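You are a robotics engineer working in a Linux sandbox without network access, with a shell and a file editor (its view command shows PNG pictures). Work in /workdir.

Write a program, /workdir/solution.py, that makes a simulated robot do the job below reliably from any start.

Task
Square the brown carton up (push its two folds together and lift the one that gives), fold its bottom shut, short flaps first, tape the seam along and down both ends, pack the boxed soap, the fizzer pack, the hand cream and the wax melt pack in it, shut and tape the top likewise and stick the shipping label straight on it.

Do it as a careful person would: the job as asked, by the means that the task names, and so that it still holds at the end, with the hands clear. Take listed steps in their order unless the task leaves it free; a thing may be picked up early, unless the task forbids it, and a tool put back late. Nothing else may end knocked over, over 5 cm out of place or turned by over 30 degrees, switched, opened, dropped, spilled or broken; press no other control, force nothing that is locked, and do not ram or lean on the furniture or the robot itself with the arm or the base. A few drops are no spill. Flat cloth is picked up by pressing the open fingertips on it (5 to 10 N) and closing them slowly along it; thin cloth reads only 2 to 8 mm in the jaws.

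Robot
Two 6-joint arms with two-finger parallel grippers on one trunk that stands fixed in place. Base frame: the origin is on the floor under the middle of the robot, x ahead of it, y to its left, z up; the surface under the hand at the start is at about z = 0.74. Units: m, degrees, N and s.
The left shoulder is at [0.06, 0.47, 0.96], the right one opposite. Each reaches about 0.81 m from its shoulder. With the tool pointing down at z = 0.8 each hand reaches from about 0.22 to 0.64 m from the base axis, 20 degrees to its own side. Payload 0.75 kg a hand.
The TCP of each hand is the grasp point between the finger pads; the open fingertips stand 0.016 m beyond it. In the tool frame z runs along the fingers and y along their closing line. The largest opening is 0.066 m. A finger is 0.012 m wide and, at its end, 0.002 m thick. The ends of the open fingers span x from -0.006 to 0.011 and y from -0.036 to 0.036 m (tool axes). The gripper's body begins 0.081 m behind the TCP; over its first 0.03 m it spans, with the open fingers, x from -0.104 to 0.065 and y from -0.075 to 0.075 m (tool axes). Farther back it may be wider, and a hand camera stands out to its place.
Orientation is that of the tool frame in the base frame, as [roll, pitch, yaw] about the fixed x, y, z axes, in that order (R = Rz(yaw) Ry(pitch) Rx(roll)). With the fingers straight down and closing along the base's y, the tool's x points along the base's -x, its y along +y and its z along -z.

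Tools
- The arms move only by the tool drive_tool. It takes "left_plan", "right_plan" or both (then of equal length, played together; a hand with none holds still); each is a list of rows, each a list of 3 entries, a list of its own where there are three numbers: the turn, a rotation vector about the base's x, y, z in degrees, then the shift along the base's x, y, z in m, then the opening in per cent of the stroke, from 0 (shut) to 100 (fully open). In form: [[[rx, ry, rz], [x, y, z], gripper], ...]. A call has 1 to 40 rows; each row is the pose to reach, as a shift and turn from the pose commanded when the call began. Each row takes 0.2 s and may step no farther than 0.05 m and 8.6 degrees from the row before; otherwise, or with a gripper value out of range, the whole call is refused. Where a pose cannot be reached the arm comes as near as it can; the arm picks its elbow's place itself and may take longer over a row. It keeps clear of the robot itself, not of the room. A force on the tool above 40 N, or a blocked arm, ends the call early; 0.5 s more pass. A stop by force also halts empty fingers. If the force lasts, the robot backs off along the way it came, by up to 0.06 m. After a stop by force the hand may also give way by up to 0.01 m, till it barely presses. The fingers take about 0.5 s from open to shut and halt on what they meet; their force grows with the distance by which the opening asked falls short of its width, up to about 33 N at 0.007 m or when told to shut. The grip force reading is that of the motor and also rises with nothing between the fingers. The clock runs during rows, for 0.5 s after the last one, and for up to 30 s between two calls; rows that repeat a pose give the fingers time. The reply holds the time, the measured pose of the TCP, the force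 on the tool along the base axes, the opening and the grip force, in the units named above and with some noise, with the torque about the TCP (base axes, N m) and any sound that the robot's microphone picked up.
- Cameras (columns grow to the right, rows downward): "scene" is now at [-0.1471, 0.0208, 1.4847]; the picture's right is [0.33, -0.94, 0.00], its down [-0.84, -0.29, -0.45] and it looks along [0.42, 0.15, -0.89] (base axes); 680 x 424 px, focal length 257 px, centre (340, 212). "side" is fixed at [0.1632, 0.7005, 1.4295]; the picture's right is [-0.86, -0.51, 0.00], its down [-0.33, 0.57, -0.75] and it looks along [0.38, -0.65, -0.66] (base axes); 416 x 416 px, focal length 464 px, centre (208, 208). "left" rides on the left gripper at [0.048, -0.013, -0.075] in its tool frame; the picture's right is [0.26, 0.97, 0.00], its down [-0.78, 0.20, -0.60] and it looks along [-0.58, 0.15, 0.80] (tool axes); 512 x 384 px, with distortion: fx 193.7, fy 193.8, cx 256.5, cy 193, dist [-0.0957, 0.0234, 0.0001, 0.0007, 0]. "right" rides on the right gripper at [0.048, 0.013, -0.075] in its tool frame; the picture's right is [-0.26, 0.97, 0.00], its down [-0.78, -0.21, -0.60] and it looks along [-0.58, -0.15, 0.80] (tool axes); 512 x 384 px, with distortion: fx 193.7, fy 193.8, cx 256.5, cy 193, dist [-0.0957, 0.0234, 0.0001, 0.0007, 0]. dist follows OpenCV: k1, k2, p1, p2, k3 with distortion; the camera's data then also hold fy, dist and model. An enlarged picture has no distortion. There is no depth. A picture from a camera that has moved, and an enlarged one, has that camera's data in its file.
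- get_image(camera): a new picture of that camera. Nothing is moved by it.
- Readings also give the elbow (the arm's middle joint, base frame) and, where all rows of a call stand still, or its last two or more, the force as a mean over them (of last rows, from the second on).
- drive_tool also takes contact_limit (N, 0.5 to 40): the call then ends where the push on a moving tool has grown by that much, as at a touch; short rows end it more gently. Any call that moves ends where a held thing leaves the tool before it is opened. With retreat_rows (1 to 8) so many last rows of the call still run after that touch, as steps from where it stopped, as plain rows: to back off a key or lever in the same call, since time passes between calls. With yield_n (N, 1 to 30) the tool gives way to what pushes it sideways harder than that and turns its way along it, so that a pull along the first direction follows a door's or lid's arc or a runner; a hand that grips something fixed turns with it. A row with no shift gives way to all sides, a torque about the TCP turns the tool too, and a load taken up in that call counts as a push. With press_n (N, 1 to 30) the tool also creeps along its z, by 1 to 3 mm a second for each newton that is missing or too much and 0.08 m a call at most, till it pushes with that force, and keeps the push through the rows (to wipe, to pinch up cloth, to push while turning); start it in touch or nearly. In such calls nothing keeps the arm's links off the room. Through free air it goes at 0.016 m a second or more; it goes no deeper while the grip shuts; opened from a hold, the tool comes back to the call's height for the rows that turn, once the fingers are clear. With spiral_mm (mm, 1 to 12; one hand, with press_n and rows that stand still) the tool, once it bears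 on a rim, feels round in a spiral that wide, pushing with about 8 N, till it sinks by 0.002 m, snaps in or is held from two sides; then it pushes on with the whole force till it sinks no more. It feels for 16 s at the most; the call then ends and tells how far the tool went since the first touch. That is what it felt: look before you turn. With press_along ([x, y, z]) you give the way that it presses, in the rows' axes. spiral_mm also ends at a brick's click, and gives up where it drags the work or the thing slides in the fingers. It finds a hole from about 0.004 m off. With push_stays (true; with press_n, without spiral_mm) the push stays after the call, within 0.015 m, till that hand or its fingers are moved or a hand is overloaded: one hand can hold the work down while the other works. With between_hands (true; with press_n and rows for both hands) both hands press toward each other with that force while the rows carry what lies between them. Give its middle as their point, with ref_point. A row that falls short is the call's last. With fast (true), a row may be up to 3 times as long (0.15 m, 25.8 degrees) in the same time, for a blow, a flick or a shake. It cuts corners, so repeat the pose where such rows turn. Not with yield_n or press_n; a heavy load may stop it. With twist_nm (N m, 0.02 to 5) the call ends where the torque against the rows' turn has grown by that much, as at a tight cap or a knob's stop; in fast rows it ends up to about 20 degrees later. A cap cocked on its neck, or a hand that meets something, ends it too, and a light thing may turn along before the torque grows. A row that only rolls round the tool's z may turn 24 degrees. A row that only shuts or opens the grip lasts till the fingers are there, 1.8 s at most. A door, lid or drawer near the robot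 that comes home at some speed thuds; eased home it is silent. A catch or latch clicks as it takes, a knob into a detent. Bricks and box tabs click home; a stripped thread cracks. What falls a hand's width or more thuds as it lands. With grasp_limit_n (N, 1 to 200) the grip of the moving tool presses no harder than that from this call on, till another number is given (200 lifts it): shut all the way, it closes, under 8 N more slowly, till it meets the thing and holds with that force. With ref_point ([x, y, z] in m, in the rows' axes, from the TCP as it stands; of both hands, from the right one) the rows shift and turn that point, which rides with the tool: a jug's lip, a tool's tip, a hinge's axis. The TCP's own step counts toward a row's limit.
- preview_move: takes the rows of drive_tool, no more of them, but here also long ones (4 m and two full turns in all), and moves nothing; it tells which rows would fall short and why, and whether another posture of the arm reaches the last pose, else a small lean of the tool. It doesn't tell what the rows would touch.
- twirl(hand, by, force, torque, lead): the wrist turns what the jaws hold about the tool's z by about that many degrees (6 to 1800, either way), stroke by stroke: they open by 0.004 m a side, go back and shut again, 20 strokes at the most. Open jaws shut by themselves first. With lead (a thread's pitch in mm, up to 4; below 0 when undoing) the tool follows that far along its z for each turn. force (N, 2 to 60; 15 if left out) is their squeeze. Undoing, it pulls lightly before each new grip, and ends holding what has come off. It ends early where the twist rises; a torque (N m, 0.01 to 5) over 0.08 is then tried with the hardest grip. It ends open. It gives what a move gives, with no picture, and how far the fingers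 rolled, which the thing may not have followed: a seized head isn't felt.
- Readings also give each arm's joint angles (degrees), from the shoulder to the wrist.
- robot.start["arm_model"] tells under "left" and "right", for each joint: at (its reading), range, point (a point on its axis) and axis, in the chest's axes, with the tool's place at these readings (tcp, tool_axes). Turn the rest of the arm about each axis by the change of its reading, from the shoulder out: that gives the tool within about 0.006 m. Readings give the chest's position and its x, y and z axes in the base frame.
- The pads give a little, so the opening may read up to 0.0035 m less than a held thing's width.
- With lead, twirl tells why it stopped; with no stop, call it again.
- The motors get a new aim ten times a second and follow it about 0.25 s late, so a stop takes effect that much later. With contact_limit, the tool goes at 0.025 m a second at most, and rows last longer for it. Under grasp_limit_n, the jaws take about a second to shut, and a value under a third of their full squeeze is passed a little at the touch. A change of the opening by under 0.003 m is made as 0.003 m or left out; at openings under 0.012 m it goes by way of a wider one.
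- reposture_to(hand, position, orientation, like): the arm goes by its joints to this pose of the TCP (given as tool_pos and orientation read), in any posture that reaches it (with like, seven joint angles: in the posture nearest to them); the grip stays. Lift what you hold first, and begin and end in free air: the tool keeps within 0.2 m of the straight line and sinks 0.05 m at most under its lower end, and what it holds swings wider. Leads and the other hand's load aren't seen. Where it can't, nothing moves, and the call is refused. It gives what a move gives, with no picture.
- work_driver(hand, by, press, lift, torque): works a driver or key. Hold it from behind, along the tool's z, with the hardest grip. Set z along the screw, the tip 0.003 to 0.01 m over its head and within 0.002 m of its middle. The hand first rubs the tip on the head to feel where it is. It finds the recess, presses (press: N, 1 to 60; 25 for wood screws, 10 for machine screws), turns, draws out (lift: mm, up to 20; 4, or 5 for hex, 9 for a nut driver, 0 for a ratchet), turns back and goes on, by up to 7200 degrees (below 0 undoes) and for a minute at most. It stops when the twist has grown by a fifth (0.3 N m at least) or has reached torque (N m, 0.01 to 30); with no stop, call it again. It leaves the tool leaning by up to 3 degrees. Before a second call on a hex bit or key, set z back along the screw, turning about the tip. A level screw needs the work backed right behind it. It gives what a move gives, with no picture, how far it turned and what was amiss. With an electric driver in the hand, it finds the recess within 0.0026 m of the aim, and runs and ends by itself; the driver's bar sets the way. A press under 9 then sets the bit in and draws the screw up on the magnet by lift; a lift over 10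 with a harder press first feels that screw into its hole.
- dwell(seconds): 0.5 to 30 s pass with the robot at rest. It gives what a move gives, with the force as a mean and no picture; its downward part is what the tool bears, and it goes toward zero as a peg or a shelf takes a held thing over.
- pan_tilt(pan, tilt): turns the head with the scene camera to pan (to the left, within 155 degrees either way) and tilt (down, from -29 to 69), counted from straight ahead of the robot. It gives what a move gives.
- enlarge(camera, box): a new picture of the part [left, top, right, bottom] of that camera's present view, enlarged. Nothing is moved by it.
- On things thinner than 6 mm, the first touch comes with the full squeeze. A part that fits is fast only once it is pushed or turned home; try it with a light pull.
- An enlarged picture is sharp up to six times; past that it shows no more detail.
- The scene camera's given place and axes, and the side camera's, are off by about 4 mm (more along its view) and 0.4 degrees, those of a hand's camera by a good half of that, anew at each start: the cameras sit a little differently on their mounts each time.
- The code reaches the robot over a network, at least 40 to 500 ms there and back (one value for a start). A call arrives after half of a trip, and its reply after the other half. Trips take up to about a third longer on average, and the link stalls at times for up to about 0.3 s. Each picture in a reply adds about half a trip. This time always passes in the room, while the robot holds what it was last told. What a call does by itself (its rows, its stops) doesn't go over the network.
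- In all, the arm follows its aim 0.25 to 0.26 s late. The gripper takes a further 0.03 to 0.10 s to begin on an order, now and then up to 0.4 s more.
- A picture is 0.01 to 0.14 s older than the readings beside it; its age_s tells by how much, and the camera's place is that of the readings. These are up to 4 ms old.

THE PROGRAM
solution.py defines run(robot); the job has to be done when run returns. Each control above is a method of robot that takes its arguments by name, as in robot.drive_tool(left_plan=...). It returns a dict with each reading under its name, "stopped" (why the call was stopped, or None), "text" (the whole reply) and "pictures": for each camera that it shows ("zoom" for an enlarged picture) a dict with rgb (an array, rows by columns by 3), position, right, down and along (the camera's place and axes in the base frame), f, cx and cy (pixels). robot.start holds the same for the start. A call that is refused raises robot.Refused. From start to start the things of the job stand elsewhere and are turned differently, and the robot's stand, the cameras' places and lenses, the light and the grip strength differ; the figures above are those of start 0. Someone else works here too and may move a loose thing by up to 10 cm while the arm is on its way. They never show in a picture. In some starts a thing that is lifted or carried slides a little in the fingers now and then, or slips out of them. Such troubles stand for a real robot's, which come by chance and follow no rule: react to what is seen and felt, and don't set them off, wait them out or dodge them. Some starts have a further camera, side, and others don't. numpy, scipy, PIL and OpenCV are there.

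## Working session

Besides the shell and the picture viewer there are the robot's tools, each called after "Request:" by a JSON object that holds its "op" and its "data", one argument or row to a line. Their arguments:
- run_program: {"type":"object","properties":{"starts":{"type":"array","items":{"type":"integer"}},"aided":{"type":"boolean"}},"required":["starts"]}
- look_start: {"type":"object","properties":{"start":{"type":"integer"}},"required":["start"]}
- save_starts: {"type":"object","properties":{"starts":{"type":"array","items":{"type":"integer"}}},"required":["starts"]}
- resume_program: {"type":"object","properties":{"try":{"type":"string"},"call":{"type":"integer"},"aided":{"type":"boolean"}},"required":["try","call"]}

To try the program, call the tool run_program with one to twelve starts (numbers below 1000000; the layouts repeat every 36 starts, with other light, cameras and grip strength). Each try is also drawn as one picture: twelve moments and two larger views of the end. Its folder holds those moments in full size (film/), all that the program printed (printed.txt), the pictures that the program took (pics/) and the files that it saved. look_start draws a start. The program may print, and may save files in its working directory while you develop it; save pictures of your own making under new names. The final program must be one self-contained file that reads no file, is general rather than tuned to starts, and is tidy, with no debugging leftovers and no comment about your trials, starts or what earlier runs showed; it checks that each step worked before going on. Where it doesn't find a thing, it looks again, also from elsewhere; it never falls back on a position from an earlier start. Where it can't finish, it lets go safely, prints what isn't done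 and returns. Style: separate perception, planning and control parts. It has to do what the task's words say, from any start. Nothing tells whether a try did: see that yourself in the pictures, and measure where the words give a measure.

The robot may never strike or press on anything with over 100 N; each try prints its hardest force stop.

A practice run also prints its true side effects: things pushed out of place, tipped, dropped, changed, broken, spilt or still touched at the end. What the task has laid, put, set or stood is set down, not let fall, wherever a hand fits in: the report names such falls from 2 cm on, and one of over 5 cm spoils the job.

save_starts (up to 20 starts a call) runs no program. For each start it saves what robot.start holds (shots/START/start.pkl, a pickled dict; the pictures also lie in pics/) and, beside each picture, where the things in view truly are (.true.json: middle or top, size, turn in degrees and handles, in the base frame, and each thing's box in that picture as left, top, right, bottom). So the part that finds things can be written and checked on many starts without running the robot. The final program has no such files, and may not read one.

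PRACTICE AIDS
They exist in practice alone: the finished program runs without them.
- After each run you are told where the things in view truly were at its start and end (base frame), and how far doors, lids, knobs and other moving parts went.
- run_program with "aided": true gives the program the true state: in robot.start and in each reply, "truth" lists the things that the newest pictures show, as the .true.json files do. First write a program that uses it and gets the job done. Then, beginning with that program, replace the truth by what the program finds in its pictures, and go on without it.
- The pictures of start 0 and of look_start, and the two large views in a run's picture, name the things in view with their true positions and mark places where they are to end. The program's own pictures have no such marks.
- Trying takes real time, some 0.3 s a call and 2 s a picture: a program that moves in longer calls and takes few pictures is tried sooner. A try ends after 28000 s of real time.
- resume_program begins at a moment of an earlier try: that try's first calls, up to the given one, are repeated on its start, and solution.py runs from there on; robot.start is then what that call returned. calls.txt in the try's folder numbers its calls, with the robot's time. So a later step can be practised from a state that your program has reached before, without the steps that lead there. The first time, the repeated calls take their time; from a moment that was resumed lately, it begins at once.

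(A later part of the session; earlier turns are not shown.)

```bash
cd /workdir && cat src/job.py
```

```text
from worker import *

# ======================================================================
# The job, step by step
# ======================================================================

SHORT_WALLS, LONG_WALLS = (0, 1), (2, 3)
GUN_WEIGHT, GUN_MASS_CENTRE = 5.2, np.array([-0.017, -0.014, -0.003])


class Job(Worker):

    def __init__(self, robot):
        super().__init__(robot)
        self.gun_home, self.attempt = None, 0

    @property
    def carton(self):
        return self.things["carton"]

    def steps(self):
        return [("look round", self.look_round),
                ("square the carton up", self.square_up),
                ("stand it bottom up", lambda: self.stand_up(shut=False)),
                ("fold the short bottom flaps", lambda: self.fold_short_flaps(145, 12)),
                ("fold the long bottom flaps", self.fold_long_flaps),
                ("tape the bottom", self.tape_seam),
                ("lay the carton down", self.lay_down),
                ("stand it upright", lambda: self.stand_up(shut=True)),
                ("spread the top flaps", self.spread_flaps),
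                ("pack the four things", self.pack_all),
                ("fold the short top flaps", lambda: self.fold_short_flaps(140, 30)),
                ("fold the long top flaps", self.fold_long_flaps),
                ("tape the top", self.tape_seam),
                ("put the tape gun back", self.return_gun),
                ("stick the label on", self.stick_label)]

    def look_round(self):
        self.calibrate()
        self.seek("carton", find_flat_carton, (0.35, 0.05, TABLE), 0.7)
        self.seek("gun", find_gun, (0.62, -0.08, TABLE), 0.6)
        self.seek("label", find_label, (0.38, -0.25, FEEDER_TOP), 0.45)
        for name in PACKS:
            self.seek(name, lambda sights, others: find_pack(name, sights, others, lambda spot: TABLE + BOARD), (0.53, 0.28, TABLE), 0.75)
        self.bench = Bench(self.things, find_bench_edge(self.look((0.28, 0.07, TABLE), 0.6)))

    # ---- squaring up

    def square_up(self):
        self.slide_carton()
        floors = self.feel_table()
        self.open_carton(floors)
        self.overfold(floors)

    def slide_carton(self):
        """Slide the flat carton to where both hands have room at its folds."""
        goal = checked(plan_opening(self.bench), "square the carton up")
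        for _ in range(3):
            if gap(self.carton, goal) < 0.01:
                break
            flat = self.approach("carton", lambda carton: sliding(carton, 0.04))
            self.pull(sliding, flat, goal, 4)
            self.inspect_carton(goal)

    def feel_table(self):
        """Set the fingertips beside the folds; tells how much higher than TABLE each hand finds the table."""
        flat = self.approach("carton", lambda carton: beside_folds(carton, 0.012, dict.fromkeys(HANDS, 0.03)))
        self.move_both([beside_folds(flat, 0.01, dict.fromkeys(HANDS, 0.007))], step=0.01)
        self.arms.settle(*HANDS)
        heights, floors = dict.fromkeys(HANDS, 0.003), {}
        while len(floors) < 2:
            if min(heights.values()) < -0.009:
                raise Failure("the fingertips do not find the table")
            self.move_both([beside_folds(flat, 0.01, heights, -2 * Z)], step=0.003, hold=2)
            for hand in set(HANDS) - set(floors):
                if self.arms.force(hand)[2] > 7:
                    floors[hand] = heights[hand] - self.lag(hand)[2]
                else:
                    heights[hand] -= 0.0015
        self.move_both([beside_folds(flat, 0.01, {"left": floors["left"] + STOP_HEIGHT, "right": floors["right"] + 0.008})], step=0.003)
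        self.arms.settle(*HANDS, tolerance=0.0008)
        self.robot.say("floors", floors)
        return floors

    def open_carton(self, floors):
        """Push the folds together and lift the right one."""
        flat, most = self.carton, min(18 + 4 * self.attempt, 26)
        for stage in ([(2, 2, 0)], [(2, 12, 0)], [(10, 12, 0.003)], [(10, most, 0.003)], [(20, most, 0.004)], [(30, 14, 0.004)],
                      [(45, 11, 0.004)], [(60, 9, 0.004), (70, 8, 0.004), (80, 8, 0.004)]):
            self.move_both([opening(flat, floors, *row) for row in stage], step=0.005, hold=2)
            if norm(self.lag("right")) > 0.025:
                raise Failure("the fold did not give")
        middle = lower_crease(flat, 1) - (LENGTH + WIDTH * cosd(80)) / 2 * flat.axes[:, 0]
        if self.inspect_carton(lying_carton(middle, flat.yaw, 80), flat, shears=np.arange(2, 100, 3)).shear < 65:
            raise Failure("the carton has not opened")

    def overfold(self, floors):
        """Bend the creases past square, so that the carton stays open."""
        tube = tube_from(self.carton)
        left = tube.axes[:, 0]
        self.move("left", [left_stop(self.carton, floors["left"] + 0.002, 0.005), left_stop(self.carton, floors["left"] + 0.009, 0.005)], step=0.004)
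        self.move_both([{"left": left_stop(tube, floors["left"] + 0.009, push=-4 * left),
                         "right": right_fold(tube, 80, CARD, push=4 * left - 3 * Z)}], step=0.008, hold=2)
        self.move("right", [overfolding(tube, 82)], step=0.004)
        self.things["carton"] = tube
        self.withdraw("left", 0.015 * left + 0.02 * Z)
        self.park("left")
        self.move("right", [overfolding(tube, angle) for angle in range(84, 136, 3)], step=0.006, hold=10)
        self.move("right", [right_fold(tube, angle, CARD + up) for angle, up in ((130, 0), (120, 0.001), (110, 0.002), (100, 0.004))], step=0.006)
        self.withdraw("right", 0.03 * Z - 0.015 * left)
        if not 70 < self.inspect_carton(tube.changed(shear=85), shears=np.arange(20, 125, 3)).shear < 110:
            raise Failure("the carton does not stay open")

    # ---- turning over

    def stand_up(self, shut):
        """Roll the lying carton onto its far end, by the flap on top of the near one."""
        self.park("left")
        self.review()
        standing = checked(plan_standing(self.bench, shut), "stand the carton up")
        lying = self.approach("carton", lambda carton: {"right": raised(rolling(carton, standing, 0, -0.006, 0.045, 100), 0.06 * Z)})
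        self.move("right", [rolling(lying, standing, 0, -0.006, 0.045, 100)])
        self.arms.settle("right")
        self.move("right", [rolling(lying, standing, 0, -0.006, 0, 100)], step=0.01)
        self.move("right", [rolling(lying, standing, 0, -0.006)], hold=4)
        self.robot.say("pinch", self.arms.width("right"))
        self.move("right", [rolling(lying, standing, angle, min(0.018, angle / 800)) for angle in range(5, 91, 5)])
        self.move("right", [rolling(lying, standing, 90, 0.003)], step=0.004)
        self.robot.say("pinch", self.arms.width("right"))
        self.move("right", [rolling(lying, standing, 90, 0.003, 0, 50)], hold=3)
        self.move("right", [rolling(lying, standing, 90, 0, 0.06, 50)])
        if self.inspect_carton(standing, lying, shears=np.arange(72, 109, 3)).axes[2, 2] < 0.9:
            raise Failure("the carton still lies on its side")

    def lay_down(self):
        """Take the carton between the hands and tip it onto its side."""
        self.review()
        lying = checked(plan_lying(self.bench), "lay the carton down")
        self.track("carton")
        standing = self.carton
        self.go_both({hand: raised(waypoint, 0.03 * Z) for hand, waypoint in squeezing(standing, 0.03).items()}, WRIST_BEND)
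        self.move_both([squeezing(standing, 0.015)], step=0.01)
        self.arms.settle(*HANDS)
        self.move_both([squeezing(standing), squeezing(standing, 0, 9)], step=0.005, hold=2)

        def carry(carried, angle, clear=0.015):
            return squeezing(tipped(standing, lying, carried, angle, clear), 0, 9)

        self.move_both([carry(0, 0)], step=0.004, hold=0)
        self.move_both([carry(part, 0) for part in np.linspace(0.1, 1, 10)] + [carry(1, angle) for angle in range(5, 91, 5)])
        self.move_both([carry(1, 90, 0)], step=0.004)
        down = tipped(standing, lying, 1, 90, 0)
        self.move_both([squeezing(down), squeezing(down, 0.02)], step=0.006)
        self.move_both([{hand: raised(waypoint, 0.08 * Z) for hand, waypoint in squeezing(down, 0.025).items()}])
        if self.inspect_carton(lying, standing).axes[2, 2] > 0.5:
            raise Failure("the carton still stands")

    # ---- flaps

    def fold_short_flaps(self, most, seconds):
        """Bend the short flaps in past level and hold them there, till they stay down."""
        for _ in range(3):
            carton = self.approach("carton", lambda carton: short_flaps(carton, 0, 0, 0.04, 0.11))
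            begin = int(max(0, carton.flaps[1, :2].min() - 10))
            self.move_both([short_flaps(carton, angle, off=0.015) for angle in (*range(0, begin, 20), begin)])
            self.arms.settle(*HANDS)
            self.move_both([short_flaps(carton, angle, np.interp(angle, [0, 40], [1, 4])) for angle in (*range(begin, most, 5), most)], step=0.006, hold=2)
            self.wait(seconds)
            self.move_both([short_flaps(carton, angle) for angle in range(most - 5, 74, -10)]
                           + [short_flaps(carton, 75, off=0.06), short_flaps(carton, 20, 0, 0.06, 0.12)], step=0.01)
            flaps = self.inspect_carton(carton.changed(90).folded(85, carton.flaps[1, 2]), walls=SHORT_WALLS, angles=np.arange(0, 130, 3), hands=HANDS).flaps
            if flaps[1, :2].min() >= 79:
                return
            most, seconds = most + 4, 30
        raise Failure("the short flaps do not stay down")

    def fold_long_flaps(self):
        begin = int(min(0, self.carton.flaps[1, 2:].min()))
        carton = self.approach("carton", lambda carton: long_flaps(carton, 0, 0, 0.03 - begin * 0.0016, 0.13))
        self.move_both([long_flaps(carton, begin, 0, 0.02, 0.11), long_flaps(carton, begin, off=0.015)])
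        self.arms.settle(*HANDS)
        for angles in (range(begin, 41, 5), range(45, 91, 5)):
            self.move_both([long_flaps(carton, angle, np.interp(angle - begin, [0, 30], [1, 3]) + np.interp(angle, [-30, 30], [0, 3]))
                            for angle in angles], step=0.005)
            self.robot.say("lag", [self.lag(h) for h in HANDS])
            if max(norm(self.lag(hand)) for hand in HANDS) > 0.022:
                raise Failure("the long flaps jam on the short ones")
        self.wait(10)
        self.move_both([long_flaps(carton, angle) for angle in range(85, 29, -10)] + [long_flaps(carton, 30, 0, 0.04, 0.1)], step=0.008)
        if self.inspect_carton(carton.folded(90, 48), walls=LONG_WALLS, angles=np.arange(-70, 92, 3)).flaps[1, 2:].min() < 35:
            raise Failure("the long flaps spring back too far")

    def spread_flaps(self):
        """Bend the long top flaps outward, out of the way of the packing hand."""
        carton = self.approach("carton", lambda carton: spreading(carton, 0, 0, 0.012, 0.12))
        self.move_both([spreading(carton, 0, off=0.012)])
        self.arms.settle(*HANDS)
        self.move_both([spreading(carton, angle, np.interp(angle, [0, 30], [1, 5])) for angle in range(0, 106, 5)], step=0.005)
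        self.wait(3)
        self.move_both([spreading(carton, angle) for angle in range(95, 29, -10)] + [spreading(carton, 30, 0, 0.02, 0.12)], step=0.008)
        self.things["carton"] = carton.folded(0, -58)
        self.park("right")
        if self.inspect_carton(self.carton, walls=LONG_WALLS, angles=np.arange(-100, 40, 3)).flaps[1, 2:].max() > -35:
            raise Failure("the long flaps are still in the way")

    # ---- taping

    def tape_seam(self):
        self.park("right")
        place, tilt = self.take_gun()
        self.run_tape()
        self.put_gun(place, tilt)
        self.check_tape()

    def take_gun(self):
        """Take the gun by its handle, dragging it within reach first; tells where it lay and the hand's tilt."""
        self.review()
        self.track("gun")
        self.gun_home = self.gun_home or self.things["gun"]
        for _ in range(5):
            option, room = plan_gun(gun_options(self.bench, may_drag=False), self.carton)
            if room < 0.004:
                self.park("left")
                self.drag("right", "gun", checked(plan_gun(gun_options(self.bench), self.carton), "take the tape gun")[0], 12)
                self.park("right")
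                continue
            tool, tilt, _ = option
            self.go("left", raised(gun_grasp(tool, tilt), 0.05 * Z))
            self.arms.settle("left")
            if self.track("gun", "left") < 0.012:
                break
        else:
            raise Failure("the tape gun cannot be brought within reach")
        tool = self.things["gun"]
        grasp = gun_grasp(tool, tilt)
        self.move("left", [grasp], step=0.006, hold=2)
        self.move("left", [gun_grasp(tool, tilt, 0)], hold=5, grasp_limit_n=14)
        self.robot.say("gun width", self.arms.width("left"), "tilt", tilt)
        self.feel_gun()
        del self.things["gun"]
        self.hold_gun(usual_hold())
        self.move("left", [raised(grasp, (0.012 + 0.2 * sind(GUN_SWIVEL - tilt)) * Z, 0)], step=0.005, hold=2)
        self.move("left", [(None,)], hold=3, grasp_limit_n=200)
        self.move("left", [raised(grasp, 0.16 * Z - 0.04 * tool.axes[:, 0], 0)], step=0.01, hold=3)
        self.check_gun()
        return tool, tilt

    def hold_gun(self, held):
        self.held["left"] = "gun", held
        self.arms.load["left"], self.arms.point["left"] = (GUN_WEIGHT, held.at(GUN_MASS_CENTRE)), held.at(ROLLER)

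    def feel_gun(self):
        if not 0.015 < self.arms.width("left") < 0.03:
            raise Failure("the tape gun's handle is not between the fingers")

    def check_gun(self):
        self.feel_gun()
        self.check_hold("left", (-5, -2.5, 0, 2.5, 5)); self.look(self.carried("left").place, 0.35)
        self.hold_gun(self.held["left"][1])
        t = in_hand(Thing([], np.zeros(3), np.eye(3)), self.held["left"][1].place, self.held["left"][1].axes)
        self.robot.say("tcp in gun", t.place * 1000, "swivel", np.degrees(np.arctan2(t.axes[0, 2], -t.axes[2, 2])))

    def put_gun(self, tool, tilt):
        grasp = gun_grasp(tool, tilt, 0)
        self.go("left", raised(grasp, 0.16 * Z - 0.04 * tool.axes[:, 0]))
        self.move("left", [raised(grasp, 0.02 * Z)], step=0.008)
        self.move("left", [(*grasp[:3], -4 * Z)], step=0.004, hold=2)
        self.held["left"], self.things["gun"] = None, tool
        self.arms.load["left"], self.arms.point["left"] = (0.0, np.zeros(3)), np.zeros(3)
        self.move("left", [gun_grasp(tool, tilt, 70)], hold=3)
        self.withdraw("left", 0.06 * Z)

    def run_tape(self):
        """Hold the flaps down with the right hand and run the gun up the near wall, along the seam and down the far wall."""
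        carton = self.carton

        def stroke(*rows, step=0.003, swing=2):
            self.move("left", [taping(carton, self.held["left"][1], *row) for row in rows], step=step, swing=swing, hold=2)
            self.feel_gun()
            r = (self.carried("left").at(ROLLER) - seam_middle(carton)) @ carton.axes
            self.robot.say("roller", (r * 1000).round(), "F", self.arms.force("left"))

        def hold(*rows, step):
            self.move("right", [holding_shut(carton, *row) for row in rows], step=step, hold=2)

        self.go("left", taping(carton, self.held["left"][1], 0, 0.08, 85, aside=0.2))
        carton = self.approach("carton", lambda carton: {"right": holding_shut(carton, 0.07, 0.075)})
        hold((0.07, 0.036, 2), (0.07, 0.002, 8), step=0.004)
        hold(*[(0.07, 0.002, 8, twist) for twist in range(5, 46, 5)], (0.07, 0.002, 16, 45), step=0.03)
        carton = self.inspect_carton(carton.folded(90, 90))
        stroke((-0.08, 0.075, 90, (0, 0), 0, 0.16), (-0.145, 0.055, 90, (0, 0), 0, 0.05), (-0.145, 0.025, 90), (-0.145, -0.05, 90), step=0.015, swing=4)
        self.arms.settle("left")
        self.check_gun()
        wall = HALF_LENGTH + ROLLER_RADIUS
        stroke((-wall, -0.057, 90), (-wall, -0.057, 90, (9, 0)), (-wall, -0.002, 90, (9, 1)))
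        stroke((-wall, 0.011, 90, (9, 1)), (-0.112, 0.015, 90, (5, -2)), (-0.1, 0.015, 90, (3, -9)), (-0.065, 0.015, 90, (2, -11)))
        hold((0.07, 0.004, 0, 45), (0.07, 0.024, 0, 45), (0.07, 0.054, 0, 45, -0.12), (-0.03, 0.084, 0, 30, -0.17), step=0.01)
        stroke((0, 0.015, 65, (2, -10)), (0.08, 0.015, 40, (2, -9)))
        hold((-0.06, 0.034), step=0.03)
        hold((-0.06, 0.002, 16), step=0.005)
        stroke((0.1, 0.015, 27, (2, -8), -1), (0.12, 0.015, 27, (1, -5), -1), (0.14, 0.011, 28, (0, -1)))
        stroke((0.14, -0.005, 30), (wall, -0.005, 33, (-7, -1), 1))
        stroke((wall, -0.052, 33, (-8, -2), 1))
        stroke((wall, -0.052, 45, (-7, -1), 1), (wall, -0.052, 58, (-6, 0), 1))
        stroke((0.16, -0.047, 58, (0, 0), 1), (0.2, 0.055, 58, (0, 0), 1), step=0.006)
        self.withdraw("right", 0.05 * Z)
        self.park("right")

    def check_tape(self):
        carton = self.carton
        far_wall = carton.at(np.array([HALF_LENGTH, 0, 0.03]))
        sights = [self.look_from("left", far_wall, carton.axes[:, 0]), self.look(carton.place, 0.4)]
        carton = self.things["carton"] = find_carton(sights[1:], self.round_about("carton"), [carton]) or carton
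        cover = tape_cover(sights, carton, [])
        self.robot.say("tape", cover)
        if (cover < 0.6).any():
            raise Failure("the tape does not cover the seam and both ends")

    def return_gun(self):
        self.park("left")
        for _ in range(3):
            self.track("gun")
            if gap(self.things["gun"], self.gun_home) < 0.03:
                return
            self.drag("right", "gun", self.gun_home, 12)
        raise Failure("the tape gun is not back in its place")

    # ---- packing

    def pack_all(self):
        self.park("right")
        self.review()
        for name in sorted(set(PACKS) - self.packed, key=lambda name: norm(self.things[name].place - shoulder("left"))):
            self.take_pack(name)
            self.place_pack(name)

    def take_pack(self, name):
        def plan(item):
            return plan_pack_grasp(item, self.bench.solids(name, "board"))

        if plan(self.things[name])[1] < 0.001:
            goal = checked(plan_pack_drag(self.things[name], self.bench.solids(name, "board")), f"pull the {name} nearer")
            self.drag("left", name, goal, 4)
        item = self.approach(name, lambda item: {"left": raised(checked(plan(item), f"take the {name}")[0], 0.04 * Z)}, "left")
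        grasp, held = checked(plan(item), f"take the {name}")
        self.move("left", [raised(grasp, 0.025 * Z), grasp], step=0.008)
        self.move("left", [raised(grasp, 0 * Z, 0)], hold=6, grasp_limit_n=12)
        self.robot.say("pack width", self.arms.width("left"))
        self.feel_pack(name, held)
        del self.things[name]
        self.held["left"] = name, held
        self.move("left", [raised(grasp, 0.05 * Z, 0)], step=0.012)

    def feel_pack(self, name, held):
        if abs(self.arms.width("left") - 2 * np.abs(held.axes[1]) @ held.parts[0].half) > 0.007:
            raise Failure(f"the {name} is not between the fingers")

    def place_pack(self, name):
        def plan():
            return checked(plan_pack_place(name, self.held["left"][1], self.carton, self.bench.solids()), f"put the {name} in")

        self.go("left", plan()[0][0])
        self.arms.settle("left")
        self.feel_pack(name, self.held["left"][1])
        self.robot.say("hold off", self.check_hold("left"))
        self.track("carton")
        way, item = plan()
        self.move("left", way[:-1], step=0.015)
        self.move("left", way[-1:], step=0.005, hold=2)
        self.robot.say("lag", self.lag("left"))
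        self.move("left", [raised(way[-1], 0 * Z, (self.arms.width("left") + 0.013) / STROKE * 100)], hold=3)
        self.held["left"], self.things[name] = None, item
        self.move("left", way[-2::-1], step=0.015)
        sights = [self.glance("left"), self.look(self.carton.place, 0.4)]
        self.things[name] = best_fit([search(sights, item, 0.03, 30, self.round_about(name))], 0.4)
        if self.things[name] is None:
            self.things[name] = item
            raise Failure(f"the {name} is not seen in the carton")
        self.robot.say("packed off", (self.things[name].place - item.place) @ self.carton.axes * 1000)
        self.packed.add(name)

    # ---- the label

    def stick_label(self):
        self.park("left")
        self.track("carton")
        sheet = self.approach("label", lambda sheet: {"right": label_pinch(sheet, 70, 40, 0.045)}, "right")
        pinch = label_pinch(sheet, 70)
        self.move("right", [pinch], step=0.005)
        self.arms.settle("right")
        self.move("right", [label_pinch(sheet, 70, 0)], hold=4, grasp_limit_n=200)
        self.robot.say("label width", self.arms.width("right"))
        self.move("right", [raised(pinch, 0.02 * Z - 0.005 * sheet.axes[:, 0], 0)], step=0.003)
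        self.move("right", [raised(pinch, 0.08 * Z - 0.01 * sheet.axes[:, 0], 0)], step=0.004)
        del self.things["label"]
        goal = label_goal(self.carton)
        pinch = label_pinch(goal, 70, 0)
        self.move("right", [raised(label_pinch(sheet, 70, 0), 0.16 * Z), raised(pinch, 0.12 * Z), raised(pinch, 0.05 * Z + 0.003 * goal.axes[:, 0])], step=0.012)
        self.arms.settle("right")
        self.look(goal.place + 0.04 * Z, 0.25), self.glance("right")
        self.move("right", [raised(pinch, 0.025 * Z + 0.003 * goal.axes[:, 0]), raised(pinch, 0.009 * Z)], step=0.003)
        self.go("left", label_pressing(goal, 0.038, 0.06))
        self.arms.settle("left")

        def press(*places):
            self.move("left", [label_pressing(goal, along, *row) for along in places
                               for row in ((0.015,), (0.003,), (0, 8), (0, 8), (0.003,), (0.015,))][:-2], step=0.005, hold=2)

        press(0.042, 0.015)
        self.move("right", [raised(pinch, 0.013 * Z, 20)], hold=3)
        self.move("right", [raised(label_pinch(goal, 70, 20, 0.05), 0.013 * Z)], step=0.003)
        self.move("right", [raised(label_pinch(goal, 70, 20, 0.12), 0.06 * Z)])
        self.withdraw("left", 0.015 * Z)
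        press(-0.005, -0.038)
        self.withdraw("left", 0.05 * Z)
        self.park(*HANDS)
        self.things["label"] = goal
        self.robot.say("label off", self.track("label"))
```

```bash
cd /workdir && cat src/worker.py
```

```text
from finding import *
from planning import *

# ======================================================================
# Control: looking, moving about and moving things
# ======================================================================

SURVEY_POSTURES = np.array([[13.0, 11, 112, 76, 47, -120], [10, 18, 106, 63, 56, -133], [4, -6, 115, 42, 63, -139],
                            [67, 48, 54, -86, 79, -131], [75, 53, 56, -93, 87, -12], [64, 37, 57, -61, 62, 132],
                            [10, -38, 140, 41, 49, 38], [-7, 23, 107, 81, 87, 49]])
SURVEY_PATCHES = np.array([[0.8, 0.0, 0.88], [0.58, 0.3, 0.76], [0.4, -0.24, 0.79], [0.35, 0.05, 0.74],
                           [0.6, -0.02, 0.76], [0.6, 0.6, 0.79]])
OTHER = {"left": "right", "right": "left"}


def gap(first, second):
    """How far two poses of a thing are apart, counting a degree as 2 mm."""
    return norm(first.place - second.place) + 0.002 * norm(rotvec(first.axes @ second.axes.T))


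def cocked(thing, pivot, angle):
    G = turn(thing.axes[:, 2], angle)
    return thing.moved(pivot + G @ (thing.place - pivot), G @ thing.axes)


def checked(plan, what, least=-0.008):
    """The option of a plan (option, margin), if there is room for it."""
    option, room = plan
    if option is None or room < least:
        raise Failure(f"there is no room to {what}")
    return option


class Worker:
    """The robot with what it knows of the bench."""

    def __init__(self, robot):
        self.robot = robot
        self.arms = Arms(robot)
        self.cameras = Cameras(robot, self.arms)
        self.bench, self.things, self.cast, self.packed = None, {}, {}, set()
        self.held = dict.fromkeys(HANDS)  # name, and the thing in tool axes

    # ---- looking

    def arm(self, hand):
        blocks = arm_blocks(hand, self.arms.joints(hand), self.arms.width(hand))
        return blocks + (self.carried(hand).blocks() if self.held[hand] else [])

    def carried(self, hand):
        (p, R), thing = self.arms.pose(hand), self.held[hand][1]
        return thing.moved(p + R @ thing.place, R @ thing.axes)

    def sight(self, view):
        screens = [block for hand in HANDS if hand != view.camera
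                   for block in arm_blocks(hand, self.arms.joints(hand), self.arms.width(hand))]
        return Sight(view, self.cast[view.camera], screens + [ROBOT_PLATE])

    def look(self, point, width):
        return self.sight(self.cameras.close_up(np.asarray(point, float), width))

    def glance(self, hand):
        return self.sight(self.cameras.take(hand))

    def look_from(self, hand, point, facing):
        """Take a hand to where its camera sees a point, from the side of a direction if it can."""
        self.go(hand, checked(plan_view(hand, point, facing, self.obstacles(hand)), "look from nearby", 0.005), hold=2)
        return self.glance(hand)

    def round_about(self, *left_out):
        return all_blocks(thing for name, thing in self.things.items() if name not in left_out + ("unknown",))

    def calibrate(self):
        """Look at the bench from all round, and learn from that where the hands and cameras truly are."""
        self.arms.reply = self.robot.pan_tilt(pan=5, tilt=50)
        self.arms.travel(left=[PARK], right=[PARK])
        self.cameras.take("scene")
        views = [self.cameras.close_up(point, 0.45) for point in SURVEY_PATCHES]
        for hand in HANDS:
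            for posture in SURVEY_POSTURES:
                self.arms.travel(**{hand: [posture]}, hold=2)
                views.append(self.cameras.take(hand))
            self.arms.travel(**{hand: [PARK]})
        support = calibrate(self.cameras, views)
        for hand in HANDS:
            self.arms.adopt(hand, sagging=True)
        for camera in self.cameras.error:
            own = [view.camera == camera for view in views]
            if support[own].sum() < 20:
                raise Failure(f"the {camera} camera saw too little to be calibrated")
            self.cast[camera] = bench_shade(list(itertools.compress(views, own)))

    def seek(self, name, finder, point, width, hands=()):
        """Find a thing round a point; failing that in a wider view with the arms away, then from the hands."""
        def as_it_is():
            return [self.look(point, width)] + [self.glance(hand) for hand in hands]

        def with_arms_away():
            self.park(*HANDS)
            return [self.look(point, 2 * width)]

        def from_hand(hand):
            return [self.look_from(hand, np.asarray(point, float), unit(on_table(shoulder(hand)) - on_table(point)))]

        near = "left" if point[1] > 0 else "right"
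        for looking in (as_it_is, with_arms_away, lambda: from_hand(near), lambda: from_hand(OTHER[near])):
            thing = finder(looking(), self.round_about(name))
            if thing is not None:
                self.things[name] = thing
                return thing
        raise Failure(f"the {name} is not to be seen")

    def track(self, name, *hands):
        """Bring a resting thing's pose up to date, also through the cameras of hands; tells how far it was off."""
        thing, others = self.things[name], self.round_about(name)
        sights = [self.look(thing.place, 0.62 if name in ("carton", "gun") else 0.3)] + [self.glance(hand) for hand in hands]
        if name == "carton":
            found = find_carton(sights, others, [thing])
        else:
            found = best_fit([search(sights, thing, 0.012, 8, others)], THING_SEEN + 0.1)
        self.things[name] = found or self.find_again(name)
        return gap(thing, self.things[name])

    def inspect_carton(self, *guesses, shears=(), walls=(), angles=(), hands=()):
        """Find the carton in one of the guessed states, and measure its shear and the upper flaps of some walls."""
        def finder(sights, others):
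            carton = find_carton(sights, others, guesses)
            if carton is not None:
                carton = fit_shear(sights, carton, others, shears) if len(shears) else carton
                carton = fit_flaps(sights, carton, others, walls, angles) if walls else carton
                carton = refine(sights, carton, others)[0]
            return carton

        return self.seek("carton", finder, guesses[0].place, 0.62, hands)

    def review(self):
        """Make sure that the loose things still lie where they were."""
        sights = [self.look((0.56, 0.1, TABLE), 1.0)]
        for name in [name for name in ("gun", *PACKS) if name in self.things and name not in self.packed]:
            match = Match(sights, self.things[name], self.round_about(name))
            if sum(len(patch[1]) for patch in match.patches) > 70 and match.colour_support()[0] < 0.6:
                self.track(name)

    def find_again(self, name):
        last = self.things[name]
        if name == "carton":
            return self.inspect_carton(last)
        if name in PACKS:
            return self.seek(name, lambda sights, others: find_pack(name, sights, others, self.bench.floor_at, PACK_ATTITUDES), last.place, 0.5)
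        return self.seek(name, {"gun": find_gun, "label": find_label}[name], last.place, 0.6)

    def check_hold(self, hand, plays=(0,)):
        """Fit the pose of what a hand holds, which may have slid between the pads; tells how far it was off.

        plays are the angles by which it may also be cocked about its own z axis; they don't last.
        """
        (name, before), (p, R), sights = self.held[hand], self.arms.pose(hand), [self.glance(hand)]
        fits = []
        for play in plays:
            thing, support = search(sights, cocked(self.carried(hand), p, play), 0.02, 30, self.round_about(), R[:, [2, 0, 1]], 2)
            fits.append((cocked(thing, p, -play), support))
        found = best_fit(fits, 0.4)
        if found is None:
            raise Failure(f"the {name} is not seen in the {hand} hand")
        self.held[hand] = name, in_hand(found, p, R)
        return gap(before, self.held[hand][1])

    # ---- moving

    def obstacles(self, hand):
        return (self.bench.solids() if self.bench else [ROBOT_PLATE]) + self.arm(OTHER[hand])

    def ensure(self, done):
        if not done:
            raise Failure("a move ended early: " + (self.arms.reply["stopped"] or "out of reach"))

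    def go(self, hand, goal, bend=1, hold=1):
        """Take a hand through free air to a waypoint or a posture."""
        opening = self.arms.grip[hand]
        if not isinstance(goal, np.ndarray):
            goal, opening = posture_for(hand, goal, bend), opening if goal[2] is None else goal[2]
        if np.abs(goal - self.arms.aim[hand]).max() > 0.5 or opening != self.arms.grip[hand]:
            load = skin_of(self.held[hand][1].blocks(), 0.025) if self.held[hand] else None
            way, _ = plan_transit(hand, self.arms.aim[hand], goal, opening, self.obstacles(hand), load)
            self.ensure(self.arms.travel(**{hand: way[:-1] + [(*forward(hand, goal), opening)]}, hold=hold, bend=np.sign(goal[4])))

    def go_both(self, row, bends=None):
        for hand in HANDS:
            self.go(hand, row[hand], bends[hand] if bends else 1)

    def park(self, *hands):
        for hand in hands:
            self.go(hand, PARK)

    def move(self, hand, waypoints, **options):
        self.ensure(self.arms.move(**{hand: waypoints}, **options))

    def move_both(self, rows, **options):
        self.ensure(self.arms.move(**route_of(rows), **options))

    def withdraw(self, hand, shift):
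        """End any push, then shift a hand."""
        p, R = self.arms.aimed(hand)
        self.move(hand, [(p, R, None, 0 * Z), (p + shift, R)], step=0.015)

    def lag(self, hand):
        return self.arms.aimed(hand)[0] - self.arms.pose(hand)[0]

    def wait(self, seconds):
        self.arms.reply = self.robot.dwell(seconds=seconds)

    def approach(self, name, hovering, *cameras):
        """Take hands to the row hovering(thing) beside a thing, again if the thing has been moved meanwhile."""
        for _ in range(4):
            row = hovering(self.things[name])
            for hand in row:
                self.go(hand, row[hand])
            self.arms.settle(*row, tolerance=0.003)
            if self.track(name, *cameras) < 0.012:
                return self.things[name]
        raise Failure(f"the {name} does not stay in its place")

    def pull(self, pressing, start, goal, force):
        """Press the hands of the row pressing(pose, height, push) on a thing and move it over the table, making up for their lag."""
        def rows(parts, lags):
            return [{hand: (waypoint[0] + lags[hand], *waypoint[1:]) for hand, waypoint in pressing(pose, 0, push).items()}
                    for pose, push in dragged(start, goal, force, parts)]

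        above = pressing(start, 0.01, 0 * Z)
        self.move_both([above] + rows(np.linspace(0, 0.75, 5), dict.fromkeys(above, 0 * Z)), step=0.008, hold=2)
        self.move_both(rows((0.9, 1), {hand: self.lag(hand) * [1, 1, 0] for hand in above}), step=0.008, hold=2)
        self.move_both([pressing(goal, 0.002, 0 * Z), pressing(goal, 0.045, 0 * Z)], step=0.012)

    def drag(self, hand, name, goal, force):
        """Press on top of a thing and drag it over the table to a pose."""
        def tilt_for(thing):
            tilt = drag_tilt(hand, thing, goal)
            if tilt is None:
                raise Failure(f"the {name} is out of reach")
            return tilt

        start = self.approach(name, lambda thing: {hand: dragging(hand, thing, tilt_for(thing), 0.04)}, hand)
        tilt = tilt_for(start)
        self.pull(lambda pose, *row: {hand: dragging(hand, pose, tilt, *row)}, start, goal, force)
        self.things[name] = search([self.look(goal.place, 0.6), self.glance(hand)], goal, 0.06, 30, self.round_about(name))[0]
```

```bash
cd /workdir && cat src/routes.py src/things.py
```

```text
from things import *

# ======================================================================
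# Planning: the poses of the hands for each kind of work
#
# A waypoint is (position, axes, opening in per cent, push in N); a route is {hand: [waypoints]}.
# ======================================================================

TIP = np.array([0.0025, 0.0, 0.016])  # the end of the shut fingers, in tool axes
TIP_CORNER = np.array([0.011, 0.0, 0.016])
STROKE = 0.066
STOP_HEIGHT = 0.0016  # of the fingertips that hold the flat carton's left fold, over the table
HALF_LENGTH, HALF_WIDTH = LENGTH / 2 + CARD, WIDTH / 2 + CARD


def tilted(direction, tilt):
    """Fingers that lean from straight down toward a direction and close across it; the camera is behind."""
    return frame_zx(direction * sind(tilt) - Z * cosd(tilt), -direction * cosd(tilt) - Z * sind(tilt))


def edgewise(direction, tilt, camera_side=-X):
    """Fingers that lean toward a direction and close along it."""
    across = np.cross(direction, Z)
    return frame_zx(direction * sind(tilt) - Z * cosd(tilt), across * np.sign(across @ camera_side))


def touch(point, axes, opening=0, push=0 * Z, tip=TIP):
    return point - axes @ tip, axes, opening, push


def raised(waypoint, shift, opening=None):
    return waypoint[0] + shift, waypoint[1], waypoint[2] if opening is None else opening, 0 * Z


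def route_of(rows):
    """The route through rows {hand: waypoint}."""
    return {hand: [row[hand] for row in rows] for hand in rows[0]}


def between(first, second, part):
    """A thing part of its way from one pose on the table to another."""
    return first.shifted(part * (second.place - first.place), part * wrap(second.yaw - first.yaw))


def dragged(start, goal, force, parts):
    """Poses and pushes with which a thing is pressed on and dragged over parts of its way from one pose to another."""
    way = goal.place - start.place
    return [(between(start, goal, part), force * (min(part * 3, 0.3) * way / max(norm(way), 0.02) - Z)) for part in parts]


def on_table(point):
    return np.array([point[0], point[1], TABLE])


# ---- squaring the carton up

def sliding(flat, height=0.0, push=0 * Z):
    """Both hands on top of the flat carton."""
    middle, right = on_table(flat.place) + height * Z, -flat.axes[:, 0]
    return {"left": touch(middle - 0.135 * right + 0.008 * Z, tilted(right, 10), 0, push),
            "right": touch(middle + 0.135 * right + 0.01 * Z, tilted(-right, 25), 0, push)}


def lower_crease(carton, side):
    """The point of the table under the middle of the left (1) or right (-1) end of a lying carton's lower wall."""
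    return on_table(carton.place) + (side * LENGTH / 2 + WIDTH / 2 * cosd(carton.shear)) * carton.axes[:, 0]


def left_stop(carton, height, off=0.0, push=0 * Z):
    """The left hand as a stop for the left fold."""
    left = carton.axes[:, 0]
    point = lower_crease(carton, 1) + off * left + height * Z
    return touch(point, edgewise(-left, 32), 0, push, np.array([0.0015, -0.002, 0.016]))


def right_fold(carton, angle, height, off=0.0, push=0 * Z):
    """The right hand with its leading finger in the right fold, when the wall under that stands at an angle."""
    left = carton.axes[:, 0]
    point = lower_crease(carton, -1) + (WIDTH + off) * (sind(angle) * Z - cosd(angle) * left) + height * Z
    axes = edgewise(left, np.interp(angle, [20, 80, 135], [12, 22, 36]))
    return touch(point, axes, 100, push, np.array([0.0015, -STROKE / 2, 0.016]))


def beside_folds(flat, off, heights, push=0 * Z):
    return {"left": left_stop(flat, heights["left"], off, push), "right": right_fold(flat, 0, heights["right"], off, push)}


def opening(flat, floors, angle, force, lift):
    """The folds pushed together; floors is how much higher than TABLE each hand has felt the table."""
    left = flat.axes[:, 0]
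    diagonal = unit(WIDTH * sind(angle) * Z - (LENGTH + WIDTH * cosd(angle)) * left)
    return {"left": left_stop(flat, floors["left"] + STOP_HEIGHT + 0.0015 * (force < 3), push=force * (diagonal @ left) * left),
            "right": right_fold(flat, angle, floors["right"] + 0.0028 + lift, push=-force * diagonal)}


def overfolding(tube, angle):
    """The right hand bending the opened carton past square, while it holds it down."""
    down, along = np.interp(angle, [80, 100, 115, 135], [13, 13, 9, 6]), np.interp(angle, [80, 100, 120, 135], [3, 2, 0, -1])
    return right_fold(tube, angle, CARD, push=along * tube.axes[:, 0] - down * Z)


# ---- turning the carton over

def rolled(lying, standing, angle, clear=0.0):
    """The carton on its way from lying to standing, as its near end is raised by an angle."""
    axes = rot_z(np.interp(angle, [35, 85], [lying.yaw, standing.yaw]) - 90) @ rot_y(angle) @ np.column_stack([Y, Z, X])
    place = lying.place + (standing.place - lying.place) * np.clip((angle - 20) / 70, 0, 1) + 0.015 * sind(2 * angle) * X
    place[2] = TABLE + clear + (standing.place[2] - TABLE) * sind(angle) + HALF_WIDTH * cosd(angle)
    return lying.moved(place, axes)


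def rolling(lying, standing, angle, clear=0.0, back=0.0, opening=0):
    """The right hand pinching the flap on top of the carton's near end."""
    carton = rolled(lying, standing, angle, clear)
    hinge = carton.at(np.array([0, HALF_WIDTH - CARD / 2, -LONG_HINGE]))
    left = carton.axes[:, 0]
    inward = turn(left, max(0, 12 - angle)) @ carton.axes[:, 2]
    fingers = cosd(25) * inward + sind(25) * left
    return hinge - 0.0635 * inward - back * fingers, frame_zx(fingers, -left), opening, 0 * Z


def tipped(standing, lying, carried, angle, clear):
    """The carton carried part of its way to where it is to lie, and tipped away from the robot by an angle."""
    carton = between(standing, lying, carried)
    height = TABLE + clear + (LONG_HINGE + FLAP) * cosd(angle) + HALF_WIDTH * sind(angle)
    return carton.moved(np.r_[carton.place[:2], height], turn(carton.axes[:, 0], angle) @ carton.axes)


def squeezing(carton, off=0.0, force=0.0):
    """Both hands square on the short walls of a carton that stands or is being tipped."""
    row, up = {}, carton.axes[:, 2]
    tilt = np.interp(up[2], [0.7, 1], [0, 8])
    for hand in HANDS:
        inward = -SIDE[hand] * carton.axes[:, 0]
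        point = carton.at(np.array([0, 0.04, 0.032])) - (HALF_LENGTH + off) * inward
        row[hand] = touch(point, frame_zx(inward * cosd(tilt) - up * sind(tilt), -up), 70, force * inward)
    return row


# ---- flaps

def on_flap(hinge, onward, angle, radius, off, force, axes):
    """A fingertip on the back of a flap that has been turned from upright toward a direction."""
    along, back = sind(angle) * onward + cosd(angle) * Z, sind(angle) * Z - cosd(angle) * onward
    return touch(hinge + radius * along + (0.003 + off) * back, axes, 0, -force * back)


def short_flaps(carton, angle, force=0.0, off=0.0, radius=None):
    left, away, row = carton.axes[:, 0], -carton.axes[:, 1], {}
    tilt = np.interp(angle, [0, 90, 120, 140, 155], [27, 22, 18, 9, 1])
    for hand in HANDS:
        inward = -SIDE[hand] * left
        axes = turn(left, -np.interp(angle, [0, 90], [5, 12])) @ edgewise(inward, tilt, -away)
        hinge = carton.place + SHORT_HINGE * Z + 0.022 * away - (HALF_LENGTH - CARD / 2) * inward
        row[hand] = on_flap(hinge, inward, angle, radius or np.interp(angle, [40, 110], [0.055, 0.042]), off, force, axes)
    return row


def long_flaps(carton, angle, force=0.0, off=0.0, radius=0.055):
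    left, away, row = carton.axes[:, 0], -carton.axes[:, 1], {}
    for hand in HANDS:
        inward = SIDE[hand] * away
        axes = turn(np.cross(inward, Z), np.interp(angle, [-70, 0, 90], [56, 25, 8])) @ tilted(-SIDE[hand] * left, 35)
        hinge = carton.place + LONG_HINGE * Z - (HALF_WIDTH - CARD / 2) * inward
        row[hand] = on_flap(hinge, inward, angle, radius, off, force, axes @ rot_z(180 * (hand == "left")))
    return row


def spreading(carton, angle, force=0.0, off=0.0, radius=0.055):
    """Both hands bending the long flaps outward."""
    left, away, row = carton.axes[:, 0], -carton.axes[:, 1], {}
    for hand in HANDS:
        outward = -SIDE[hand] * away
        axes = turn(np.cross(outward, Z), 5) @ tilted(-SIDE[hand] * left, np.interp(angle, [0, 60], [48, 30]))
        hinge = carton.place + LONG_HINGE * Z + (HALF_WIDTH - CARD / 2) * outward
        row[hand] = on_flap(hinge, outward, angle, radius, off, force, axes)
    return row


# ---- the tape gun

def dragging(hand, thing, tilt, height=0.0, push=0 * Z):
    """Fingertips on top of a thing, to drag it: the right hand's on the gun's roll, the left hand's on a pack."""
    outward = unit(on_table(thing.place) - on_table(shoulder(hand)))
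    top = max(block.skin(1)[:, 2].max() for block in thing.blocks())
    point = np.r_[thing.place[:2], top + height]
    return touch(point, tilted(outward, tilt), 100 if hand == "right" else 30, push, TIP_CORNER)


def gun_grasp(tool, tilt, opening=75):
    return tool.at(np.array([-0.085, HANDLE_Y, -0.002])), tool.axes @ tilted(X, tilt) @ rot_z(180), opening, 0 * Z


def seam_middle(carton):
    return carton.place + (LONG_HINGE + CARD / 2) * Z


def taping(carton, held, along, up, pitch, push=(0, 0), play=0, aside=0.0):
    """The left hand with the gun, whose pose in the hand is held; its roller is placed from the seam's middle.

    push is along the seam and upward; play is the side to which the load turns the gun in the fingers.
    """
    onward, left = carton.axes[:, 0], carton.axes[:, 1]
    nose = -cosd(pitch) * onward - sind(pitch) * Z
    axes = np.column_stack([nose, np.cross(left, nose), left]) @ held.axes.T
    roller = seam_middle(carton) + along * onward + up * Z + aside * left
    return roller - axes @ held.at(ROLLER), turn(left, 5.5 * play) @ axes, 0, push[0] * onward + push[1] * Z


def holding_shut(carton, along, up, force=0.0, twist=0.0, aside=0.0):
    """The right hand's open fingers on both long flaps."""
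    point = seam_middle(carton) + along * carton.axes[:, 0] + up * Z + aside * carton.axes[:, 1]
    return touch(point, rot_z(twist) @ tilted(carton.axes[:, 0], 35), 100, -force * Z, TIP_CORNER)


# ---- the packs and the label

def pack_grasp(item, across, sense, tilt, lean=0.0, twist=0.0):
    """The left hand's fingers round the top of a pack, closing along its axis number across."""
    size = 2 * item.parts[0].half
    along = sense * unit(np.cross(item.axes[:, across], Z))
    axes = rot_z(twist) @ turn(along, lean) @ tilted(along, tilt)
    top = item.place + (np.abs(item.axes[2]) @ size / 2 + 0.001) * Z
    return top - 0.005 * along, axes, min(100, (size[across] + 0.016) / STROKE * 100), 0 * Z


LABEL_PINCH = np.array([-0.047, -0.03, 0.0])


def label_pinch(sheet, heading_off, opening=40, back=0.0):
    """The right hand's fingers above and below the label's near right corner."""
    axes = sheet.axes @ frame_zx(rot_z(heading_off) @ rot_y(7) @ X, -X)
    return sheet.at(LABEL_PINCH) - back * axes[:, 2], axes, opening, 0 * Z


def label_goal(carton):
    return label(seam_middle(carton) - 0.039 * carton.axes[:, 1], carton.axes)


def label_pressing(sheet, along, up=0.0, force=0.0, aside=0.0):
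    axes = tilted(-unit(sheet.axes[:, 0] + sheet.axes[:, 1]), 25)
    return touch(sheet.at(np.array([along, aside, up])), axes, 0, -force * Z, TIP_CORNER)
from geometry import *

# ======================================================================
# The things of the job
# ======================================================================

TABLE = 0.74
LENGTH, WIDTH, HEIGHT, FLAP, CARD = 0.22, 0.15, 0.101, 0.075, 0.0035  # the carton, inside its creases
SHORT_HINGE, LONG_HINGE = 0.047, 0.051  # from the middle of the walls
BOARD = 0.008
PACKS = {"boxed soap": (0.078, 0.050, 0.030), "fizzer pack": (0.078, 0.042, 0.038),
         "hand cream": (0.085, 0.036, 0.032), "wax melt pack": (0.070, 0.052, 0.026)}
LABEL_SIZE = (0.114, 0.076, 0.0004)
FEEDER_TOP = TABLE + 0.075
ROLLER, ROLLER_RADIUS = np.array([0.104, -0.0613, 0.0]), 0.0125  # from the roll's middle; x runs to the gun's nose
HANDLE_Y = -0.0265
GUN_HEIGHT = TABLE + 0.029


class Block:
    """A box, or a cylinder about its z axis."""

    def __init__(self, centre, size, axes=np.eye(3), colour=None, is_round=False):
        self.centre, self.half, self.axes = np.asarray(centre, float), np.asarray(size, float) / 2, axes
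        self.colour, self.is_round = colour, is_round

    def placed(self, origin, axes=np.eye(3)):
        return Block(origin + axes @ self.centre, 2 * self.half, axes @ self.axes, self.colour, self.is_round)

    def grown(self, by):
        return Block(self.centre, 2 * (self.half + by), self.axes, self.colour, self.is_round)

    def distance(self, points):
        """How far points are from the block; negative inside it."""
        d = np.abs((points - self.centre) @ self.axes)
        if self.is_round:
            d = np.stack([np.hypot(d[..., 0], d[..., 1]), d[..., 2]], -1) - self.half[1:]
        else:
            d = d - self.half
        return np.linalg.norm(np.maximum(d, 0), axis=-1) + np.minimum(d.max(-1), 0)

    def hides(self, points, eye):
        """Whether the block stands between the eye and each point."""
        start, way = (points - self.centre) @ self.axes, (eye - points) @ self.axes + 1e-9
        half = np.maximum(self.half - 0.0003, 1e-5)
        a, b = (-half - start) / way, (half - start) / way
        near, far = np.minimum(a, b), np.maximum(a, b)
        if self.is_round:
            speed = (way[:, :2] ** 2).sum(1)
            closest = -(start * way)[:, :2].sum(1) / speed
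            inside = (half[0] ** 2 - (start[:, :2] ** 2).sum(1)) / speed + closest ** 2
            chord = np.sign(inside) * np.sqrt(np.abs(inside))
            near[:, :2], far[:, :2] = (closest - chord)[:, None], (closest + chord)[:, None]
        return np.maximum(near.max(1), 0) < np.minimum(far.min(1), 1)

    def edges(self, spacing):
        """Points along the edges, and the edges' directions."""
        points, directions = [], []
        if self.is_round:
            angles = np.arange(0, 2 * np.pi, spacing / self.half[0])
            ring = np.column_stack([np.cos(angles), np.sin(angles), 0 * angles])
            points, directions = [(ring + Z) * self.half, (ring - Z) * self.half], [np.cross(Z, ring)] * 2
        for k in range(0 if self.is_round else 3):
            count = int(2 * self.half[k] / spacing)
            for a, b in ((1, 1), (1, -1), (-1, 1), (-1, -1)):
                line = np.column_stack([(np.arange(count) * 2 + 1.0) / max(count, 1) - 1, [a] * count, [b] * count])
                points.append(np.roll(line, k, 1) * self.half)
                directions.append(np.tile(np.eye(3)[k], (count, 1)))
        return self.centre + np.vstack(points) @ self.axes.T, np.vstack(directions) @ self.axes.T

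    def skin(self, spacing):
        """Points spread over the surface."""
        grid = np.stack(np.meshgrid(*[np.linspace(-1, 1, int(2 * h / spacing) + 2) for h in self.half]), -1).reshape(-1, 3)
        grid = grid[np.abs(grid).max(1) == 1]
        if self.is_round:
            grid[:, :2] *= (np.abs(grid[:, :2]).max(1) / np.maximum(np.hypot(grid[:, 0], grid[:, 1]), 1e-9))[:, None]
        return self.centre + (grid * self.half) @ self.axes.T


def span(x, y, z, **traits):
    """The box between two values of each coordinate."""
    low, high = np.array([x, y, z]).T
    return Block((low + high) / 2, high - low, **traits)


def cylinder(centre, radius, low, high, **traits):
    return Block([centre[0], centre[1], (low + high) / 2], [2 * radius, 2 * radius, high - low], is_round=True, **traits)


class Thing:
    """Blocks in their own frame, and where that frame is."""

    def __init__(self, parts, place, axes):
        self.parts, self.place, self.axes = parts, np.asarray(place, float), axes

    def blocks(self):
        return [part.placed(self.place, self.axes) for part in self.parts]

    def at(self, point):
        return self.place + self.axes @ point

    def moved(self, place, axes=None):
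        other = copy.copy(self)
        other.place, other.axes = np.asarray(place, float), self.axes if axes is None else axes
        return other

    def shifted(self, shift, angle, axis=Z):
        return self.moved(self.place + shift, turn(axis, angle) @ self.axes)

    @property
    def yaw(self):
        return heading(self.axes[:, 0])


class Carton(Thing):
    """A tube of four walls about the z axis, x along the long ones, with four flaps at each end.

    shear is the angle between the walls; flaps[end][wall] is how far a flap is folded in, where end 1 is
    at +z and the walls are at +x, -x (short) and +y, -y (long).
    """

    def __init__(self, place, axes, shear=90.0, flaps=np.zeros((2, 4))):
        self.shear, self.flaps = shear, np.array(flaps, float)
        slant = np.array([-cosd(shear), sind(shear), 0])
        sides = [(X * LENGTH / 2, slant, WIDTH), (-X * LENGTH / 2, -slant, WIDTH),
                 (slant * WIDTH / 2, -X, LENGTH), (-slant * WIDTH / 2, X, LENGTH)]
        parts = []
        for k, (middle, along, length) in enumerate(sides):
            out = np.cross(along, Z)
            middle = middle + out * CARD / 2
            parts.append(Block(middle, (length, CARD, HEIGHT), np.column_stack([along, -out, Z])))
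            for end, way in enumerate((-Z, Z)):
                flap = cosd(self.flaps[end, k]) * way - sind(self.flaps[end, k]) * out
                hinge = middle + way * (SHORT_HINGE if k < 2 else LONG_HINGE)
                parts.append(Block(hinge + flap * FLAP / 2, (length - 0.006, CARD, FLAP),
                                   np.column_stack([along, np.cross(flap, along), flap])))
        super().__init__(parts, place, axes)

    def changed(self, shear=None, flaps=None):
        """The same carton with other angles, still resting on the table if it lies."""
        shear = self.shear if shear is None else shear
        lift = (sind(shear) - sind(self.shear)) * WIDTH / 2 * self.axes[2, 1]
        return Carton(self.place + lift * Z, self.axes, shear, self.flaps if flaps is None else flaps)

    def folded(self, short, long):
        """The same carton with the flaps of the upper end at other angles."""
        return self.changed(flaps=[self.flaps[0], [short, short, long, long]])


def lying_carton(spot, yaw, shear, flaps=np.zeros((2, 4))):
    """The carton on a long wall; with yaw 90 its end 1 points away from the robot."""
    along = rot_z(yaw) @ X
    height = TABLE + CARD + WIDTH / 2 * sind(shear)
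    return Carton([spot[0], spot[1], height], np.column_stack([along, Z, np.cross(along, Z)]), shear, flaps)


def standing_carton(spot, yaw, lower_flaps, upper_flaps=(0, 0, 0, 0)):
    """The carton on one end, whose flaps are all shut (90) or all straight (0)."""
    height = TABLE + LONG_HINGE + (CARD / 2 if lower_flaps else FLAP)
    return Carton([spot[0], spot[1], height], rot_z(yaw), 90.0, [[lower_flaps] * 4, upper_flaps])


def gun(place, axes):
    return Thing([span((-0.19, -0.06), (HANDLE_Y - 0.01, HANDLE_Y + 0.01), (-0.014, 0.014), colour="red"),
                  cylinder((0, 0), 0.054, -0.024, 0.024, colour="tape"), cylinder((0, 0), 0.0375, -0.023, 0.0245, colour="red"),
                  cylinder(ROLLER, ROLLER_RADIUS, -0.025, 0.025)], place, axes)


def pack(name, place, axes):
    return Thing([Block(np.zeros(3), PACKS[name], colour=name)], place, axes)


def label(place, axes):
    return Thing([Block(np.zeros(3), LABEL_SIZE, colour="white")], place, axes)


def feeder(shipping_label):
    """The feeder under a label that has not been taken yet."""
    return Thing([span((-0.033, 0.085), (-0.06, 0.06), (-0.075, -0.001))], shipping_label.place, shipping_label.axes)


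def board(packs):
    """The board under packs that have not been taken yet."""
    middle = np.mean([one.place for one in packs], 0)
    yaw = np.degrees(np.angle(sum(np.exp(2j * np.radians(one.yaw)) for one in packs))) / 2
    return Thing([Block(np.zeros(3), (0.2, 0.15, BOARD))], [middle[0], middle[1], TABLE + BOARD / 2], rot_z(yaw))


def hand_parts(width):
    """The gripper in its tool frame: the body, then the fingers."""
    body = [span((-0.024, 0.017), (-0.077, 0.077), (-0.1, -0.072)), span((0, 0.065), (-0.022, 0.022), (-0.1, -0.07)),
            span((-0.105, 0), (-0.028, 0.028), (-0.14, -0.095)), cylinder((0, 0), 0.035, -0.235, -0.1)]
    fingers = [span(x, sorted([side * width / 2, side * (width / 2 + thick)]), z) for side in (1, -1)
               for x, thick, z in (((-0.008, 0.013), 0.005, (-0.005, 0.016)), ((-0.016, 0.019), 0.013, (-0.035, -0.005)),
                                   ((-0.027, 0.028), 0.022, (-0.072, -0.035)))]
    return body, fingers


def limb(start, end, radius):
    return Block((start + end) / 2, (2 * radius, 2 * radius, norm(end - start) + radius),
                 frame_zx(end - start, np.cross(end - start, Z)), is_round=True)


def arm_blocks(hand, q, width):
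    p, R, joints, _ = arm_chain(hand, q)
    return ([part.placed(p, R) for parts in hand_parts(width) for part in parts]
            + [limb(joints[2], joints[3], 0.035), limb(joints[1], joints[2], 0.04)])


ROBOT_PLATE = span((-0.2, 0.178), (-0.56, 0.56), (0.775, 0.835))


def all_blocks(things):
    return [block for thing in things for block in thing.blocks()]
```

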